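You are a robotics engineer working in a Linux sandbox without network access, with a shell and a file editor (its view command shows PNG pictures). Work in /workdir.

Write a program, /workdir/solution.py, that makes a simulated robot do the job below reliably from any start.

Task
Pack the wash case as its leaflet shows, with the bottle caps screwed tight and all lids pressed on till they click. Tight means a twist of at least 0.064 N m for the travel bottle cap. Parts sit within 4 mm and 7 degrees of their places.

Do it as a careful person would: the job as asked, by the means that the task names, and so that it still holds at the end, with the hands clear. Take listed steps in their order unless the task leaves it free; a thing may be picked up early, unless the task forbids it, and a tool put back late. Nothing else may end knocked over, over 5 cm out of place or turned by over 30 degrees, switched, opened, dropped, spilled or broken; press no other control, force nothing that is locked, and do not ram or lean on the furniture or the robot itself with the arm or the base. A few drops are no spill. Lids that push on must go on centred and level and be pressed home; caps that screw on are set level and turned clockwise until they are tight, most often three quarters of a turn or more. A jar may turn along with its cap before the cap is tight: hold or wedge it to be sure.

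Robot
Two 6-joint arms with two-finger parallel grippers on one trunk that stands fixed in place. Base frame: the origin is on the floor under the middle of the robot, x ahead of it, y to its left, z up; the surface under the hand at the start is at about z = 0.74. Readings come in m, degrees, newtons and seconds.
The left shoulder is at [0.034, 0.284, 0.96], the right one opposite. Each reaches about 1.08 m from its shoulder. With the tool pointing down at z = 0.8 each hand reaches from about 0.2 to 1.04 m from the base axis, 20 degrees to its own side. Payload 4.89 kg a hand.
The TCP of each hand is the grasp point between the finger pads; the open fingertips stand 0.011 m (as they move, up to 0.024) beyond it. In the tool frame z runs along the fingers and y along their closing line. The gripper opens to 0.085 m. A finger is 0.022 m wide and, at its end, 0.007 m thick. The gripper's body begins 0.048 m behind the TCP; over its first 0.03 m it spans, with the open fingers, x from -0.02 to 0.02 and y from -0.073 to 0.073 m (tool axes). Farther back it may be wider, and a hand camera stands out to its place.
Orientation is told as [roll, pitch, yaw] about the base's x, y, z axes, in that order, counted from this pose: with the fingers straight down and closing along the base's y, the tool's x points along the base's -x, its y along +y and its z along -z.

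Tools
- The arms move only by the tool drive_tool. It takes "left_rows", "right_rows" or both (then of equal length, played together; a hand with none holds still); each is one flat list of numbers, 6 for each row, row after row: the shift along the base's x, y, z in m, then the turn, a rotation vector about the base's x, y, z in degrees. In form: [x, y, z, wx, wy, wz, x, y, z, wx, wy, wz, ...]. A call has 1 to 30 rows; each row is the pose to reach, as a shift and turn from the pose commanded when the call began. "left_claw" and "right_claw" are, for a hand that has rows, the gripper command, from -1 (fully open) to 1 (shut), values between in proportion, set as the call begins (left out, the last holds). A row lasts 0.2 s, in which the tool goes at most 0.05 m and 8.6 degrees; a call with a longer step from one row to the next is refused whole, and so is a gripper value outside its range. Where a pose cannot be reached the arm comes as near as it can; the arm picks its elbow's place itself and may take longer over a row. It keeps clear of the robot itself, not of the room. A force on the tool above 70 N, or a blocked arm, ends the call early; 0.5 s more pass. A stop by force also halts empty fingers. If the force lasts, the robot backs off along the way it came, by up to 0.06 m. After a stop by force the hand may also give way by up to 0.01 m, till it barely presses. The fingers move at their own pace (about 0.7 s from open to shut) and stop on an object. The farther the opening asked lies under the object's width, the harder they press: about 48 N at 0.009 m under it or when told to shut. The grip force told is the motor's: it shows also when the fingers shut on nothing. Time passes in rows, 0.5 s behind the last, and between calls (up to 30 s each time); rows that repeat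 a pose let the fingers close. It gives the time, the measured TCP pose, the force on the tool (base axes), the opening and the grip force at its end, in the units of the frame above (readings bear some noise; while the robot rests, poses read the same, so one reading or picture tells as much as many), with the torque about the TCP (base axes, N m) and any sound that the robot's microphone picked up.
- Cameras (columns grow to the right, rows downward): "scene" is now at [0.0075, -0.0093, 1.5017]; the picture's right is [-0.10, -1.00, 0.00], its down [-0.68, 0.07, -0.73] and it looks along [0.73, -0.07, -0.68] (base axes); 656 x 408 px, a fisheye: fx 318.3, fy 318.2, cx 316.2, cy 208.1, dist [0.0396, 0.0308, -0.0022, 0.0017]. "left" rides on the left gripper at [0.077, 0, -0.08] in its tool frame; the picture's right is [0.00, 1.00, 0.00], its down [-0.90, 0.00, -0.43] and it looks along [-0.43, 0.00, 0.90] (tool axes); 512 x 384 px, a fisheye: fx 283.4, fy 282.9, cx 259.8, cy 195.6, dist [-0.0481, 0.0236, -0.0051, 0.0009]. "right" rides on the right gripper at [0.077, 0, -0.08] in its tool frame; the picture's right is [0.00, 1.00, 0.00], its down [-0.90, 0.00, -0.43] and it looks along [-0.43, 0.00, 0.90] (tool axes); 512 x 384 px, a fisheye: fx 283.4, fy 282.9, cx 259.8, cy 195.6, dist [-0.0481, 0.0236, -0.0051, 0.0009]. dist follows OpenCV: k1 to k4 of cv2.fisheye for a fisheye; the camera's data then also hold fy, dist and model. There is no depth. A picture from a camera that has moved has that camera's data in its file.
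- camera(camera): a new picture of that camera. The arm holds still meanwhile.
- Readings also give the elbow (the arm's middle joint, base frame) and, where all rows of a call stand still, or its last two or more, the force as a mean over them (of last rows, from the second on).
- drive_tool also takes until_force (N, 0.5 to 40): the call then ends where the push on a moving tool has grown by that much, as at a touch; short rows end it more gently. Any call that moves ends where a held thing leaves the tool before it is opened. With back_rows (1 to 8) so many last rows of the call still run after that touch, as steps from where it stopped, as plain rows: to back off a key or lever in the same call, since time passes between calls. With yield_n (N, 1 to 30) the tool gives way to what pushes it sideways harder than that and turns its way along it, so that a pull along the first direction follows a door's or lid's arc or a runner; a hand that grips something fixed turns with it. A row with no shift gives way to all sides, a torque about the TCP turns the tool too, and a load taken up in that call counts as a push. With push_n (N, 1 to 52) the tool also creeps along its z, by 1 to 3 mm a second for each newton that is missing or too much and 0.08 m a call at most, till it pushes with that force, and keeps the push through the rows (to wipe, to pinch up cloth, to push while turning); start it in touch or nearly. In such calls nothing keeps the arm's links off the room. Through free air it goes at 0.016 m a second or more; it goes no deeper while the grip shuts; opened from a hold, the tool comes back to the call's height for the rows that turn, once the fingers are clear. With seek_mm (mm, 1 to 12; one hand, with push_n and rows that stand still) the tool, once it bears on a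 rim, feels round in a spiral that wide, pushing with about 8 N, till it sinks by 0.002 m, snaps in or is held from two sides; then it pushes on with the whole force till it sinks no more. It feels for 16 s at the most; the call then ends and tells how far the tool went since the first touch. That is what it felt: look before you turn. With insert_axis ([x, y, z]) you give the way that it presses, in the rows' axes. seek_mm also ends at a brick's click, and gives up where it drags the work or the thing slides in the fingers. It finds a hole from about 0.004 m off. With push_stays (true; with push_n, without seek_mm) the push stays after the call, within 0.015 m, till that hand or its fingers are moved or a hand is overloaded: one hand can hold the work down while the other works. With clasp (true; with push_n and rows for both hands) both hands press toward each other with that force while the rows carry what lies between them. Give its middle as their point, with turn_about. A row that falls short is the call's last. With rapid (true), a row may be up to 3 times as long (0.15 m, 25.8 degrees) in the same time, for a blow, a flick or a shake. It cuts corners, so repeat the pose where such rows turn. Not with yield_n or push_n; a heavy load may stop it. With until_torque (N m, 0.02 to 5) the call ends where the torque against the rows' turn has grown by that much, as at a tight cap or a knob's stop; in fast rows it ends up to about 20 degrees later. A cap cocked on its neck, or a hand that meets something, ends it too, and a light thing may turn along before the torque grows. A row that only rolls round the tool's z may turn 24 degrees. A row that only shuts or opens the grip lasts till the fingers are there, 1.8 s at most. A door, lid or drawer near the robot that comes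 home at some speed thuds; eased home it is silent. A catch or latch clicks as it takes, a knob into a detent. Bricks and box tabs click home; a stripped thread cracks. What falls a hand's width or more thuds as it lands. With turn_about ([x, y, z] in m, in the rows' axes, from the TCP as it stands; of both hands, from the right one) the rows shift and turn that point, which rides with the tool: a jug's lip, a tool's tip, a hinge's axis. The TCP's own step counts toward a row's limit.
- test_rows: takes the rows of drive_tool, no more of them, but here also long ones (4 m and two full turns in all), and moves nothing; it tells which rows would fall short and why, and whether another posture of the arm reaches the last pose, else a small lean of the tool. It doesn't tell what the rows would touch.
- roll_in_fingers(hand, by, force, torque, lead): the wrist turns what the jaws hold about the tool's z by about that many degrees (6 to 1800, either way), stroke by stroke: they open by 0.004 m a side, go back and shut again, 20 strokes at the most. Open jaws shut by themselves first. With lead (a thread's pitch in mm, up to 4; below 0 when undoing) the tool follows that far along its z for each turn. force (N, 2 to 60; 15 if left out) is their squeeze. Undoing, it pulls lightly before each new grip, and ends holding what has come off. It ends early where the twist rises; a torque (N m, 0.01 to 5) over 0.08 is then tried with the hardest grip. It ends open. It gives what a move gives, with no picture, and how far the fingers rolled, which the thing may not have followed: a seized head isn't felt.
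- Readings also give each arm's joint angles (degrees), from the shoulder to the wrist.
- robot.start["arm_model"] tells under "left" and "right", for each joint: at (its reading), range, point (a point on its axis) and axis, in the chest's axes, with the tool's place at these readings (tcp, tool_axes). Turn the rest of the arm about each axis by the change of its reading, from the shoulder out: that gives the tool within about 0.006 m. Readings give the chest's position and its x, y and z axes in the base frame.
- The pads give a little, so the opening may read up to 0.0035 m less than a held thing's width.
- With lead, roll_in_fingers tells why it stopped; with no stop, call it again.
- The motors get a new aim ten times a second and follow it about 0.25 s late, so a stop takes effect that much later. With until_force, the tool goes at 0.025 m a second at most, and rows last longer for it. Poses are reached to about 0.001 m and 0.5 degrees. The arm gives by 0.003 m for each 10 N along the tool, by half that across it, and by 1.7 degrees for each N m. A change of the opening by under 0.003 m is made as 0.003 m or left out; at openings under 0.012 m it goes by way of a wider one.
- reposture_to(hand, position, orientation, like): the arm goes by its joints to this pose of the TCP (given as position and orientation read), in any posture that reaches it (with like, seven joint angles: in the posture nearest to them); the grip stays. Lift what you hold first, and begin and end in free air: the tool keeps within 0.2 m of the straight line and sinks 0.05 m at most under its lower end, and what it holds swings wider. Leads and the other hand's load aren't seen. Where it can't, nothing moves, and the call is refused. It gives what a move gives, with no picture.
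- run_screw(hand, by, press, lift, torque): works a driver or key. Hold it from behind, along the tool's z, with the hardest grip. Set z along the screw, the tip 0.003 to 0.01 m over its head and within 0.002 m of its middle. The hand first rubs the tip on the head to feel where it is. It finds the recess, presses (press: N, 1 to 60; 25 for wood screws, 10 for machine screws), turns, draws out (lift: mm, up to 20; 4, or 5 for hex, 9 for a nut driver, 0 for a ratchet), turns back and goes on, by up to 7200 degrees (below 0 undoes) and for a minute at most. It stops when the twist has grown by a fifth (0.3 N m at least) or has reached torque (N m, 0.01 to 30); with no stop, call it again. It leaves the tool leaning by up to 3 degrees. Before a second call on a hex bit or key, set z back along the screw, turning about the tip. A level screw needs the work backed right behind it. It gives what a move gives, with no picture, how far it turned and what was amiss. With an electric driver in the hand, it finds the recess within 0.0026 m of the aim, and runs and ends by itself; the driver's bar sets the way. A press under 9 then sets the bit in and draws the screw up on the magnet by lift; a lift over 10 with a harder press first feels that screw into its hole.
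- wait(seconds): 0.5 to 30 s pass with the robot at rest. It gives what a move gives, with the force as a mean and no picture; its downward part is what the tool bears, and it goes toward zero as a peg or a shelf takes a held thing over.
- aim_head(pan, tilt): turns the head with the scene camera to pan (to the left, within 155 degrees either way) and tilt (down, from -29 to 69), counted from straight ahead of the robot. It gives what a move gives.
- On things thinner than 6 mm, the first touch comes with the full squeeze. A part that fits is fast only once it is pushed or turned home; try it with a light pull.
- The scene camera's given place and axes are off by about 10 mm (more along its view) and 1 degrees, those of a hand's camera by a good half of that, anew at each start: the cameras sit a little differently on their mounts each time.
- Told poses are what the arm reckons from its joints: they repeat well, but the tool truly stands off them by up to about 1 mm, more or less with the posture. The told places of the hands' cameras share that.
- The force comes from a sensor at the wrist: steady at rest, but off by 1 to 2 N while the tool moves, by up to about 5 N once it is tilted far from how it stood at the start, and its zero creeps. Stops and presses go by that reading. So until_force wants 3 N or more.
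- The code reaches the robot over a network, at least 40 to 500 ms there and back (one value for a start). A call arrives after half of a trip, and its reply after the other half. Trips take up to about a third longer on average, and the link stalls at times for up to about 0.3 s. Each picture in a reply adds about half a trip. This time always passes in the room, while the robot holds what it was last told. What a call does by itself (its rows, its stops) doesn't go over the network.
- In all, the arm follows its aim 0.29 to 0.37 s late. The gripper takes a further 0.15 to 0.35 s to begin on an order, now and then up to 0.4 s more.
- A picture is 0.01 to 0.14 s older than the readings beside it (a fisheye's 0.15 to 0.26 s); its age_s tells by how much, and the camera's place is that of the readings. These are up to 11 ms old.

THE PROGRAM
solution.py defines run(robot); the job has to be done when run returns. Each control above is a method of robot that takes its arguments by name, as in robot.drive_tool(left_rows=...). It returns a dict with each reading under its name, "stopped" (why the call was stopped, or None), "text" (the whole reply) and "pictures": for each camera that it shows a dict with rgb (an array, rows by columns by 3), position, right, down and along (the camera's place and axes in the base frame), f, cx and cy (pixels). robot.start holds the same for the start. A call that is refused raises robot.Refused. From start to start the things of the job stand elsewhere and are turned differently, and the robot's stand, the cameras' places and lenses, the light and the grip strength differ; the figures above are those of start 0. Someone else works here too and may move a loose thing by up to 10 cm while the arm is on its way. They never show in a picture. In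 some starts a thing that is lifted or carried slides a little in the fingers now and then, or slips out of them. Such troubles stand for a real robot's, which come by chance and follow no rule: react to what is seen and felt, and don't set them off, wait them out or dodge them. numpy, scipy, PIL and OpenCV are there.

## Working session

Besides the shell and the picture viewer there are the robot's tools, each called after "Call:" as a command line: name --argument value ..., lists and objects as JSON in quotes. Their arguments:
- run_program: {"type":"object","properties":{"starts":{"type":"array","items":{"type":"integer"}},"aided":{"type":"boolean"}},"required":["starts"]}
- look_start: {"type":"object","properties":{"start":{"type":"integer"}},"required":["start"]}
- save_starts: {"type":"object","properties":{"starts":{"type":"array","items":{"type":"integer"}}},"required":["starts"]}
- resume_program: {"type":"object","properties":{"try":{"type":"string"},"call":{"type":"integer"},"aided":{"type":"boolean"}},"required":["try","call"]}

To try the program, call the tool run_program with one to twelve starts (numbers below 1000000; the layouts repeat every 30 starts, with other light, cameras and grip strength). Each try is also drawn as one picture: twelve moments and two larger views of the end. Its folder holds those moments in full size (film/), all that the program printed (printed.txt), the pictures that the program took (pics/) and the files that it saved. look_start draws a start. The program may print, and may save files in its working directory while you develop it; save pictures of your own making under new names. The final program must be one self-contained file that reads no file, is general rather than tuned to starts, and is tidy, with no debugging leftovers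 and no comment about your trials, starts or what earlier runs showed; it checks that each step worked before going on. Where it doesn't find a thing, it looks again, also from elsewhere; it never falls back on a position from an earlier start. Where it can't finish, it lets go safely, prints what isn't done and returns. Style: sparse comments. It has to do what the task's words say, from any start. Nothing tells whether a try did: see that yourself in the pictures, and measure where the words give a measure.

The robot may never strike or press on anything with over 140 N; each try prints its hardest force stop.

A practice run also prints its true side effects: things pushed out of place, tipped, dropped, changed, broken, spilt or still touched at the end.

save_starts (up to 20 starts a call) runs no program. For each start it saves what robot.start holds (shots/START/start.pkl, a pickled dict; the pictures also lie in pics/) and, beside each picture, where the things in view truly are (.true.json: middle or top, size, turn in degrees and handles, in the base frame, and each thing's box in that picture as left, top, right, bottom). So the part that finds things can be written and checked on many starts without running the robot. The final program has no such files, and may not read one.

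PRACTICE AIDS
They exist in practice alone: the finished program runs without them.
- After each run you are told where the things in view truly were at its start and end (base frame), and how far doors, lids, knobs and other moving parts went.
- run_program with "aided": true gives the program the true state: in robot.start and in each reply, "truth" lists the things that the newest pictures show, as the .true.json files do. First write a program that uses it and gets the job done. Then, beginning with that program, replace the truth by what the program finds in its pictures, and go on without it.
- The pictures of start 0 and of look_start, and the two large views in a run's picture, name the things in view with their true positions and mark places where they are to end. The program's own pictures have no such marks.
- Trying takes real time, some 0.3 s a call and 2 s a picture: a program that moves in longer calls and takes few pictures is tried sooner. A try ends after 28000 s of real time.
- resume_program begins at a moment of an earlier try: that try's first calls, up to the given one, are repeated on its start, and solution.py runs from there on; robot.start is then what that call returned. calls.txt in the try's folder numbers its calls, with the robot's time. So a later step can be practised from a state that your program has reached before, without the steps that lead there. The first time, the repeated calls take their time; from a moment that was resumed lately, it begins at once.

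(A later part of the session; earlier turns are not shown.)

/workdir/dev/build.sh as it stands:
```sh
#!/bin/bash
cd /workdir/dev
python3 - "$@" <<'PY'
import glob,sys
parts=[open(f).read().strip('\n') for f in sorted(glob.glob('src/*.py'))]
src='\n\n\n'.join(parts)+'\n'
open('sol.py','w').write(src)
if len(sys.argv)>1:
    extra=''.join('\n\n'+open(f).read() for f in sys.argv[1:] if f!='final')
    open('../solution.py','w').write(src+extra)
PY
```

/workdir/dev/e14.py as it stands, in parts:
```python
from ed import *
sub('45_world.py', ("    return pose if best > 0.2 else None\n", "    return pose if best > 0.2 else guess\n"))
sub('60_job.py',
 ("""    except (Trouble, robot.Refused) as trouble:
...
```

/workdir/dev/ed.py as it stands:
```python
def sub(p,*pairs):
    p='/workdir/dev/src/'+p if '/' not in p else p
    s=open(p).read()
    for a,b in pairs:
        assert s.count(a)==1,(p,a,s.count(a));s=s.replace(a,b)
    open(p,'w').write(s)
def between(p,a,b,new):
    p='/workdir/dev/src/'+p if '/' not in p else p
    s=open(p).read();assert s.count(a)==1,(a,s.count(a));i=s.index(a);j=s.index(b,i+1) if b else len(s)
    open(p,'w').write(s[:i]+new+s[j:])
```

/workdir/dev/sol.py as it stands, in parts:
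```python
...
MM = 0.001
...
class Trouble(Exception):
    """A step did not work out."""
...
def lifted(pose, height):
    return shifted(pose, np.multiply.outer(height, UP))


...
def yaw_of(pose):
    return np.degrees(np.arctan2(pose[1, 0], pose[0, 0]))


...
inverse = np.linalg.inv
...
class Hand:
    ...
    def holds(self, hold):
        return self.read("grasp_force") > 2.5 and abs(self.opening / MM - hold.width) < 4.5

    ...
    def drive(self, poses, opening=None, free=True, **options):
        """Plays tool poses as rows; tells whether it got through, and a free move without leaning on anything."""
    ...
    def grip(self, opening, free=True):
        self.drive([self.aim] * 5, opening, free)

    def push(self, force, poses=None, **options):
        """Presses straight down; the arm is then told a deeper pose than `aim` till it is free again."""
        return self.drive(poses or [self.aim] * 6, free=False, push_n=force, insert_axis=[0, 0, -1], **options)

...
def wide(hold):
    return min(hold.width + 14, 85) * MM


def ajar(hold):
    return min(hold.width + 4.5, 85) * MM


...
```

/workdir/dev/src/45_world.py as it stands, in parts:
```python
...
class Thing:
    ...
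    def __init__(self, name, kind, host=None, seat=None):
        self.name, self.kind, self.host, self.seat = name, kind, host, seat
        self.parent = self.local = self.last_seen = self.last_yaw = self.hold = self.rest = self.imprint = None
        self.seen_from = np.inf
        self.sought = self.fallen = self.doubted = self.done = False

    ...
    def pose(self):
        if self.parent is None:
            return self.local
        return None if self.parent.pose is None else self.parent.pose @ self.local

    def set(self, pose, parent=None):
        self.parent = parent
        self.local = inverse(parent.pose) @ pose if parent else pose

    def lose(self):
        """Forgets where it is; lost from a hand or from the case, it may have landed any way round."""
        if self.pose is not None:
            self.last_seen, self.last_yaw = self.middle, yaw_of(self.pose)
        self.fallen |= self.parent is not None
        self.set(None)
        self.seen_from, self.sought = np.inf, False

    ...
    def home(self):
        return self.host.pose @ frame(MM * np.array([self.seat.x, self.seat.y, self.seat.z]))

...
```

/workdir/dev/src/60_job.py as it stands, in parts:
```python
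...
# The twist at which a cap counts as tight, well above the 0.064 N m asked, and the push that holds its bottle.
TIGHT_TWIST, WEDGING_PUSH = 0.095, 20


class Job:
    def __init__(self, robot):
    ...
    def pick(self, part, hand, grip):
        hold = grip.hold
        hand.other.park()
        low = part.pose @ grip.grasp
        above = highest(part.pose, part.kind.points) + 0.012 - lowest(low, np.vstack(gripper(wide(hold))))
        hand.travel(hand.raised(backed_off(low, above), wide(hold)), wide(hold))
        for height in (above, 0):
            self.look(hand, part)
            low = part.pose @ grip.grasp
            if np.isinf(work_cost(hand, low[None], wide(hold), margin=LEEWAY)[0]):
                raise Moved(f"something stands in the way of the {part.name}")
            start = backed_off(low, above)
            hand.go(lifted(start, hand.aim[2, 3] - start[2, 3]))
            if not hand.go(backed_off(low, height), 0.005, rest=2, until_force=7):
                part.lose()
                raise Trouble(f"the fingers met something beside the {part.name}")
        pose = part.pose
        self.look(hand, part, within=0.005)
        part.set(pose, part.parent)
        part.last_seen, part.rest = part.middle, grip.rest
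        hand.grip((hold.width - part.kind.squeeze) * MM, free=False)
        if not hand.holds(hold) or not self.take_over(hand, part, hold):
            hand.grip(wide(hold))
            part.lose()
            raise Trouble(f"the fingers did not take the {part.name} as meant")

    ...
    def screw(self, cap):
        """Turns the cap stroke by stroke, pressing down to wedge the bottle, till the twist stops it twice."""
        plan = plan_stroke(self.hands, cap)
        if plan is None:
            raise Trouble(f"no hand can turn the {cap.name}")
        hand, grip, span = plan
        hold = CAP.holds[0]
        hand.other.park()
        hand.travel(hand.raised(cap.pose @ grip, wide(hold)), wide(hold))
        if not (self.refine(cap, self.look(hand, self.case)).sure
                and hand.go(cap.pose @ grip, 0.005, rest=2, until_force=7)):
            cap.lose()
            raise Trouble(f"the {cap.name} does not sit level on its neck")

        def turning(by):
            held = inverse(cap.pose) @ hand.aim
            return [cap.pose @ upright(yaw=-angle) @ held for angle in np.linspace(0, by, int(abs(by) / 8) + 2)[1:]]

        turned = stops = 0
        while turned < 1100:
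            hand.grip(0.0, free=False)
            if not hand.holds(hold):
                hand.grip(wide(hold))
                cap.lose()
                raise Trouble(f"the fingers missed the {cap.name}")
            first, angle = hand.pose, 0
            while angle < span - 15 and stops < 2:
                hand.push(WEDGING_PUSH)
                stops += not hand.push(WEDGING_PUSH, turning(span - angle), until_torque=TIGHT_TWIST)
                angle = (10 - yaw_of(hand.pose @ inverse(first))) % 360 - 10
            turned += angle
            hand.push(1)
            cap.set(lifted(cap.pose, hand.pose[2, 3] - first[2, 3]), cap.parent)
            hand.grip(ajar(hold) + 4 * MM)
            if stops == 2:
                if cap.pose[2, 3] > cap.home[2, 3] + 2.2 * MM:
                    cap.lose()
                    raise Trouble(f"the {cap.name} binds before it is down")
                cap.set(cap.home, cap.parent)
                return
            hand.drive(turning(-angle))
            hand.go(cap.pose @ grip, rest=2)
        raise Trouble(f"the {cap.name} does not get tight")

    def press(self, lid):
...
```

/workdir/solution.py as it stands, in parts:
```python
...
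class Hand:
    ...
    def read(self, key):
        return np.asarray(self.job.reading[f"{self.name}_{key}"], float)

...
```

Call:
resume_program --try "042_start2024" --call 236 --aided true

```text
start 2024: the program ran to its end; ended at 739 s after 50 calls; force stops 0; side effects: none; picture: runs/045_start2024/film.png
truly, at the start (base frame, m): wash case middle [0.887, 0.064, 0.757], turned -88.0 degrees; shampoo bottle middle [0.9, 0.318, 0.781], turned 18.0 degrees; shower gel bottle middle [0.869, 0.246, 0.781], turned -4.0 degrees; conditioner bottle middle [0.727, 0.46, 0.781], turned 8.0 degrees; day cream pot middle [0.757, 0.321, 0.754], turned -13.0 degrees; night cream pot middle [0.784, 0.572, 0.754], turned -93.0 degrees; toothbrush tube middle [0.705, 0.244, 0.789], turned 89.0 degrees; travel soap dish middle [0.756, -0.057, 0.749], turned -74.0 degrees; guest soap middle [0.775, -0.175, 0.752], turned -122.0 degrees; travel bottle cap middle [0.943, 0.566, 0.75], turned 54.0 degrees; travel bottle cap middle [0.89, 0.383, 0.75], turned 91.0 degrees; travel bottle cap middle [0.909, 0.473, 0.75], turned -133.0 degrees; cream pot lid middle [0.734, 0.185, 0.748], turned -151.0 degrees; cream pot lid middle [1.089, 0.435, 0.748], turned 132.0 degrees; soap dish lid middle [0.742, -0.287, 0.751], turned 116.0 degrees; wash case lid middle [0.95, -0.3, 0.797], turned 117.0 degrees
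truly, at the end (base frame, m): wash case middle [0.889, 0.064, 0.757], turned -88.0 degrees; shampoo bottle middle [0.92, 0.138, 0.789], turned 150.0 degrees; shower gel bottle middle [0.921, 0.086, 0.789], turned 110.0 degrees; conditioner bottle middle [0.923, 0.034, 0.789], turned 179.0 degrees; day cream pot middle [0.757, 0.321, 0.754], turned -13.0 degrees; night cream pot middle [0.784, 0.572, 0.754], turned -93.0 degrees; toothbrush tube middle [0.705, 0.244, 0.789], turned 89.0 degrees; travel soap dish middle [0.756, -0.057, 0.749], turned -74.0 degrees; guest soap middle [0.775, -0.175, 0.752], turned -122.0 degrees; travel bottle cap middle [0.923, 0.034, 0.828], turned 65.0 degrees; travel bottle cap middle [0.921, 0.086, 0.828], turned 36.0 degrees; travel bottle cap middle [0.92, 0.138, 0.828], turned -128.0 degrees; cream pot lid middle [0.734, 0.185, 0.748], turned -151.0 degrees; cream pot lid middle [1.089, 0.435, 0.748], turned 132.0 degrees; soap dish lid middle [0.742, -0.287, 0.751], turned 116.0 degrees; wash case lid middle [0.95, -0.3, 0.797], turned 117.0 degrees
tilt -18.100000000000005
s0 from0.050 y-88 z853.8 F-3,-1,19 Tz0.100 cap119 b-1  
s1 from0.020 y-85 z852.6 F-1,0,2 Tz0.080 cap236 b-1 STOP 
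   static3 from0.050 y-88 z852.4 F-2,0,20 Tz0.090 cap239 b-1  
s2 from0.040 y-88 z851.2 F-0,2,20 Tz0.080 cap360 b0  
s3 from0.040 y-88 z850.6 F-1,3,19 Tz0.070 cap480 b0  
s4 from0.000 y-9 z850.2 F-1,-1,2 Tz0.090 cap522 b2 STOP 
   static3 from0.110 y-12 z850.1 F-4,1,20 Tz0.130 cap525 b2  
s4 from0.100 y-29 z850.2 F-2,-1,4 Tz0.080 cap540 b0 STOP 
   static3 from0.080 y-31 z850.0 F-5,1,20 Tz0.140 cap540 b-3  
s4 from0.140 y-32 z850.1 F-2,-1,5 Tz0.020 cap540 b-4 STOP 
   static3 from0.070 y-35 z850.0 F-5,1,20 Tz0.140 cap540 b-6  
s4 from0.100 y-37 z850.1 F-2,-1,4 Tz0.080 cap540 b-8 STOP 
   static3 from0.110 y-39 z850.1 F-4,1,21 Tz0.120 cap541 b-10
```

```bash
cd /workdir/dev; cat > e15.py <<'EOF'
from ed import *
sub('45_world.py', ("        self.seen_from = np.inf\n        self.sought", "        self.seen_from, self.turned = np.inf, 0.0\n        self.sought"))
sub('60_job.py',
 ("""TIGHT_TWIST, WEDGING_PUSH = 0.095, 20
""", """TIGHT_TWIST, WEDGING_PUSH = 0.095, 20
# Degrees of thread. A tilted hand feels twist that is not there, so only a jam stops the cap short of them.
THREAD, JAM_TWIST = 540, 0.3
"""),
 ("        part.last_seen, part.rest = part.middle, grip.rest\n", "        part.last_seen, part.rest, part.turned = part.middle, grip.rest, 0.0\n"),
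 ('"""Turns the cap stroke by stroke, pressing down to wedge the bottle, till the twist stops it twice."""',
  '"""Runs the cap down its thread, pressing to wedge the bottle, and on till the twist stops it twice running."""'),
)
between('60_job.py', "        turned = stops = 0\n", "            hand.drive(turning(-angle))\n", '''        stops = 0
        while cap.turned < 3 * THREAD:
            hand.grip(0.0, free=False)
            if not hand.holds(hold):
                hand.grip(wide(hold))
                cap.lose()
                raise Trouble(f"the fingers missed the {cap.name}")
            first, angle = hand.pose, 0
            while angle < span - 15 and stops < 2:
                left = THREAD - cap.turned - angle
                by, twist = (min(span - angle, left + 8), JAM_TWIST) if left > 0 else (span - angle, TIGHT_TWIST)
                hand.push(WEDGING_PUSH)
                stops = 0 if hand.push(WEDGING_PUSH, turning(by), until_torque=twist) else stops + 1
                angle = (10 - yaw_of(hand.pose @ inverse(first))) % 360 - 10
            cap.turned += angle
            hand.push(1)
            cap.set(lifted(cap.pose, hand.pose[2, 3] - first[2, 3]), cap.parent)
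            hand.grip(ajar(hold) + 4 * MM)
            left = max(THREAD - cap.turned, 0)
            if cap.pose[2, 3] - cap.home[2, 3] > (cap.seat.loose * left / THREAD + 2.2) * MM or stops == 2 and left:
                cap.lose()
                raise Trouble(f"the {cap.name} binds before it is down")
            if stops == 2:
                cap.set(cap.home, cap.parent)
                return
''')
EOF
python3 e15.py; awk 'length>120' src/*.py; ./build.sh x_debug.py; python3 t11.py $(seq 0 29) 2>&1 | sed 's/ [lr]-\?[0-9]*[a-d]\?\[\([lr]-\?[0-9]*:[0-9]*\)\]/ <\1>/g' | awk '{s=$1; for(i=2;i<=NF;i++) if($i ~ /^</) s=s" "$i; printf "%s | ", s}'
```

```text
0 <l0:330> <l0:320> <l0:330> | 1 <l0:320> <l0:320> <r0:330> | 2 <l0:330> <l0:320> <l0:320> | 3 <l0:330> <l0:330> <r0:320> | 4 <l0:330> <l0:320> <l0:330> | 5 <l0:320> <l0:320> <l0:320> | 6 <l0:330> <l0:320> <l0:320> | 7 <l0:330> <l0:320> <r0:330> | 8 <r0:320> <l0:320> <l0:320> | 9 <l-12:140> <l0:320> <l0:320> | 10 <l-18:110> <l0:320> <l0:320> | 11 <l0:320> <l0:320> <l0:320> | 12 <l0:320> <r0:330> <l0:330> | 13 <r0:320> <r0:320> <r0:330> | 14 <l0:320> <l-12:140> <l-18:120> | 15 <l-12:150> <r-6:140> <r0:330> | 16 <l0:330> <l0:330> <l0:320> | 17 <r0:320> <r0:330> <r0:330> | 18 <l0:330> <l0:320> <l0:330> | 19 <l0:320> <l0:330> <l0:330> | 20 <r0:330> <r0:330> <l0:330> | 21 <l0:330> <l0:330> <l0:320> | 22 <l0:320> <r0:330> <r0:330> | 23 <l0:320> <l0:320> <r0:330> | 24 <r0:330> <r0:320> <r0:330> | 25 <l0:330> <l0:330> <l0:320> | 26 <l0:330> <l0:320> <r0:330> | 27 <l0:330> <l0:320> <l0:330> | 28 <l0:330> <l0:330> <l0:330> | 29 <l0:320> <l0:320> <l0:330> | 
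```

```bash
cd /workdir; ls; cat dev/cfg.json; cat dev/build.sh; wc -l dev/src/*; grep -n "def screw" -A75 dev/src/60_job.py
```

```text
dev
lay.py
lay2.py
pics
runs
shots
solution.py
start0
{}
#!/bin/bash
cd /workdir/dev
python3 - "$@" <<'PY'
import glob,sys
parts=[open(f).read().strip('\n') for f in sorted(glob.glob('src/*.py'))]
src='\n\n\n'.join(parts)+'\n'
open('sol.py','w').write(src)
if len(sys.argv)>1:
    extra=''.join('\n\n'+open(f).read() for f in sys.argv[1:] if f!='final')
    open('../solution.py','w').write(src+extra)
PY
  113 dev/src/10_base.py
  136 dev/src/20_parts.py
  118 dev/src/30_view.py
  196 dev/src/35_fit.py
   95 dev/src/40_arm.py
  412 dev/src/45_world.py
  223 dev/src/50_hand.py
  123 dev/src/55_plan.py
  506 dev/src/60_job.py
 1922 total
352:    def screw(self, cap):
353-        """Runs the cap down its thread, pressing to wedge the bottle, and on till the twist stops it twice running."""
354-        plan = plan_stroke(self.hands, cap)
355-        if plan is None:
356-            raise Trouble(f"no hand can turn the {cap.name}")
357-        hand, grip, span = plan
358-        hold = CAP.holds[0]
359-        hand.other.park()
360-        hand.travel(hand.raised(cap.pose @ grip, wide(hold)), wide(hold))
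361-        if not (self.refine(cap, self.look(hand, self.case)).sure
362-                and hand.go(cap.pose @ grip, 0.005, rest=2, until_force=7)):
363-            cap.lose()
364-            raise Trouble(f"the {cap.name} does not sit level on its neck")
365-
366-        def turning(by):
367-            held = inverse(cap.pose) @ hand.aim
368-            return [cap.pose @ upright(yaw=-angle) @ held for angle in np.linspace(0, by, int(abs(by) / 8) + 2)[1:]]
369-
370-        stops = 0
371-        while cap.turned < 3 * THREAD:
372-            hand.grip(0.0, free=False)
373-            if not hand.holds(hold):
374-                hand.grip(wide(hold))
375-                cap.lose()
376-                raise Trouble(f"the fingers missed the {cap.name}")
377-            first, angle = hand.pose, 0
378-            while angle < span - 15 and stops < 2:
379-                left = THREAD - cap.turned - angle
380-                by, twist = (min(span - angle, left + 8), JAM_TWIST) if left > 0 else (span - angle, TIGHT_TWIST)
381-                hand.push(WEDGING_PUSH)
382-                stops = 0 if hand.push(WEDGING_PUSH, turning(by), until_torque=twist) else stops + 1
383-                angle = (10 - yaw_of(hand.pose @ inverse(first))) % 360 - 10
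384-            cap.turned += angle
385-            hand.push(1)
386-            cap.set(lifted(cap.pose, hand.pose[2, 3] - first[2, 3]), cap.parent)
387-            hand.grip(ajar(hold) + 4 * MM)
388-            left = max(THREAD - cap.turned, 0)
389-            if cap.pose[2, 3] - cap.home[2, 3] > (cap.seat.loose * left / THREAD + 2.2) * MM or stops == 2 and left:
390-                cap.lose()
391-                raise Trouble(f"the {cap.name} binds before it is down")
392-            if stops == 2:
393-                cap.set(cap.home, cap.parent)
394-                return
395-            hand.drive(turning(-angle))
396-            hand.go(cap.pose @ grip, rest=2)
397-        raise Trouble(f"the {cap.name} does not get tight")
398-
399-    def press(self, lid):
400-        """Presses the lid's middle with the shut fingers, harder each time, till it clicks."""
401-        plan = plan_press(self.hands, lid)
402-        if plan is None:
403-            raise Trouble(f"no hand can press the {lid.name}")
404-        hand, touch = plan
405-        hand.other.park()
406-        hand.travel(hand.raised(lid.pose @ touch, 0.0), 0.0)
407-        self.look(hand, self.case)
408-        if hand.go(lifted(lid.pose @ touch, 0.006), 0.005, until_force=6):
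409-            hand.go(lifted(lid.pose @ touch, -0.006), 0.0015, free=False, until_force=5)
410-        height = hand.pose[2, 3] - (lid.pose @ touch)[2, 3]
411-        for force in (20, 32, 43, 52, 52):
412-            if "snap" not in self.sounds and height < 3.5 * MM:
413-                hand.push(force)
414-                height = hand.pose[2, 3] - (lid.pose @ touch)[2, 3]
415-        hand.go(lifted(hand.aim, 0.035), 0.01)
416-        if "snap" not in self.sounds or height > 2.5 * MM:
417-            print(f"the {lid.name} does not click home; taking it off again")
418-            lid.set(lifted(lid.pose, max(height, 0)), lid.host)
419-            self.stage(lid)
420-        lid.set(lifted(lid.pose, lid.home[2, 3] - lid.pose[2, 3]), lid.host)
421-
422-    # ------------------------------------------------------------ the whole
423-
424-    def pack(self, part):
425-        """Brings and fastens a part, starting over after any trouble that has not come up too often yet."""
426-        troubles = []
427-        while not part.done:
```

```bash
cd /workdir/dev; ./build.sh x_debug.py; python3 -c "import ast;ast.parse(open('/workdir/solution.py').read())"; cat x_debug.py | head -80; cat ev.sh; cat t28.py
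```

```text
# ================= debug wrappers (not part of the final program)
import os, pickle, time, traceback, copy, json
np.set_printoptions(precision=2, suppress=True, linewidth=220)
CFG = json.load(open('/workdir/dev/cfg.json')) if os.path.exists('/workdir/dev/cfg.json') else {}
LOG = open('log.txt', 'w')
class G: job = None; calls = 0; truth = {}; pics = 0; last_truth = None
def log(*a):
    t = G.job.reading['time_s'] if G.job else 0
    print(f'[{G.calls:4d} {t:6.1f}]', *a, file=LOG, flush=True)
_print = print
def print(*a, **k):
    if 'file' in k: return _print(*a, **k)
    log('PRINT', *a)
    if 'again' not in str(a): _print(f'[{G.calls}]', *a)
class Spy:
    def __init__(s, r): s.r = r; s.start = r.start; s.Refused = r.Refused
    def __getattr__(s, name):
        f = getattr(s.r, name)
        def call(**k):
            try: out = f(**k)
            except s.Refused as e:
                G.calls += 1; log('REFUSED', name, e); raise
            G.calls += 1
            if name == 'camera':
                G.last_pic = out['pictures'][k['camera']]; G.last_truth = out.get('truth')
            elif name == 'drive_tool':
                h = 'left' if 'left_rows' in k else 'right'
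                R = np.reshape(k[h + '_rows'], (-1, 6))
                o = {a: b for a, b in k.items() if 'rows' not in a and a != 'insert_axis'}
                heard = [l for l in out['text'].splitlines() if 'heard' in l or 'short' in l or 'slid' in l or 'left the' in l]
                log(f"  {h[0]} n{len(R)} d{R[-1][:3]*1e3} w{R[-1][3:]}", ' '.join(f'{a[-6:]}={b:.3g}' for a, b in o.items()),
                    '-> p', np.round(np.array(out[h + '_position']) * 1e3, 1), 'o', np.array(out[h + '_orientation']), 'F', np.array(out[h + '_contact_force']),
                    'T', np.round(out[h + '_ft_torque'], 3).tolist(), f"g{out[h+'_grip_width']*1e3:.1f}/{out[h+'_grasp_force']:.0f}", out['stopped'] or '', *heard)
            return out
        return call
def tname(t):
    n = t.name
    if n.endswith("cap"): return 'travel bottle cap'
    if n.endswith("pot's lid"): return 'cream pot lid'
    return {'soap': 'guest soap', 'soap dish': 'travel soap dish'}.get(n, n)
def terr(t):
    if t.pose is None or not G.last_truth: return None
    c = put(t.pose, UP[None] * t.kind.height / 2)[0]
    T = [u for u in G.last_truth if u['name'] == tname(t) and 'centre' in u]
    if not T: return None
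    u = min(T, key=lambda u: norm(np.array(u['centre']) - c))
    e = (c - u['centre']) * 1e3
    if norm(e) > 60 and t.kind.colour == 'white': return None
    return np.r_[e, (yaw_of(t.pose) - u.get('yaw', 0) + 90) % 180 - 90] if t.kind.oblong else e
def state(job):
    idx = lambda p: None if p is None else ('hand', job.hands.index(p)) if isinstance(p, Hand) else ('thing', job.world.things.index(p))
    return dict(things=[dict({k: v for k, v in vars(t).items() if k not in ('kind', 'host', 'seat', 'parent', 'hold', 'imprint')}, imprint=t.imprint and vars(t.imprint) if isinstance(t.parent, Hand) else None, parent=idx(t.parent),
                             hold=None if t.hold is None else t.kind.holds.index(t.hold)) for t in job.world.things],
                hands=[{k: v for k, v in vars(h).items() if k != 'job'} for h in job.hands],
                world={k: v for k, v in vars(job.world).items() if k not in ('things', 'case')}, sounds=job.sounds,
                reading={k: v for k, v in job.reading.items() if k not in ('pictures', 'arm_model')})
def restore(job, s):
    s = copy.deepcopy(s)
    for t, d in zip(job.world.things, s['things']):
        p = d.pop('parent'); h = d.pop('hold'); im = d.pop('imprint', None); vars(t).update(d)
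        if im: t.imprint = Imprint.__new__(Imprint); vars(t.imprint).update(im)
        t.parent = None if p is None else (job.hands if p[0] == 'hand' else job.world.things)[p[1]]
        t.hold = None if h is None else t.kind.holds[h]
    for h, d in zip(job.hands, s['hands']): vars(h).update(d)
    vars(job.world).update(s['world']); job.sounds = s['sounds']; job.reading = s['reading']
def wrap_method(cls, name, before=None, after=None):
    f = getattr(cls, name)
    def g(self, *a, **k):
        if before: before(self, *a, **k)
        r = f(self, *a, **k)
        if after: after(self, r, *a, **k)
        return r
    setattr(cls, name, g)
def keep_picture(hand, view):
    pic = dict(G.last_pic); pic['rgb'] = np.asarray(pic['rgb'], np.uint8)
    os.makedirs('v', exist_ok=True)
    pickle.dump(dict(pic=pic, hand=hand.name, state=state(hand.job), truth=G.last_truth), open(f'v/{G.calls:04d}.pkl', 'wb'))
    log('picture', hand.name)
wrap_method(Hand, 'picture', after=keep_picture)
def after_observe(w, r, view, wanted=()):
#!/bin/bash
# ev.sh RUN : events
for d in $(ls -d /workdir/runs/$1 /workdir/runs/$1_* 2>/dev/null); do echo "--- $(basename $d)"
grep 'DROP\|RECOG\|PRINT\|VERDICT\|Traceback\|Error\|SLID\|== pick.*rest [19]\|== pick.*lean [5-9][0-9]\|stopped.*70' $d/log.txt | grep -v 'gripped anew' | sed 's/^\[ *\([0-9]*\) *[0-9.]*\] */\1 /; s/  */ /g; s/Hold(width=\([0-9.]*\), tips=\([0-9.]*\)[^)]*)/\1,\2/; s/; trying again//; s/RECOGNISE [a-z'"'"' ]* \(True\|False\) \[[^]]*\] views/R \1/; s/truth \[[^]]*\]/t/; s/parent //; s/PRINT the //; s/== pick [a-z'"'"' ]* \(left\|right\)/pick \1/' | grep -v 'slipped out' | grep -v "R True 4 lean 0 .* False t 0$" | cut -c1-110 | awk '{printf "%s | ", $0} END {print ""}' | sed 's/| \([0-9]* DROP\)/\n\1/g'
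done
import re,glob,sys,numpy as np
for f in sorted(glob.glob(f'/workdir/runs/{sys.argv[1]}*/log.txt')):
    L=open(f).read().split('\n');i=0;out=[]
    for k,l in enumerate(L):
        if '== screw' in l: out.append([])
        elif 'torque=' in l and out:
            num=lambda key:np.array(re.search(key+r' ?\[([^]]*)\]',l).group(1).replace(',',' ').split(),float)
            num0=lambda key:np.array(re.search(key+r' ?\[([^]]*)\]',L[k-1]).group(1).replace(',',' ').split(),float)
            o=num(' o');F=num(' F');T=num(' T');o0=num0(' o');T0=num0(' T')
            out[-1].append((abs(o[1]),(o0[2]-o[2]+10)%360-10,'stopped' in l,np.hypot(*F[:2]),T[2]-T0[2]))
    for s in out:
        if s and (s[0][0]>float(sys.argv[2]) or any(a[2] and b[1]>25 for a,b in zip(s,s[1:]))):
            print(f.split('/')[-2],f'tilt {s[0][0]:.0f}',' '.join(f"{a[1]:.0f}{'S' if a[2] else ''}(F{a[3]:.0f},T{a[4]:.2f})" for a in s))
```

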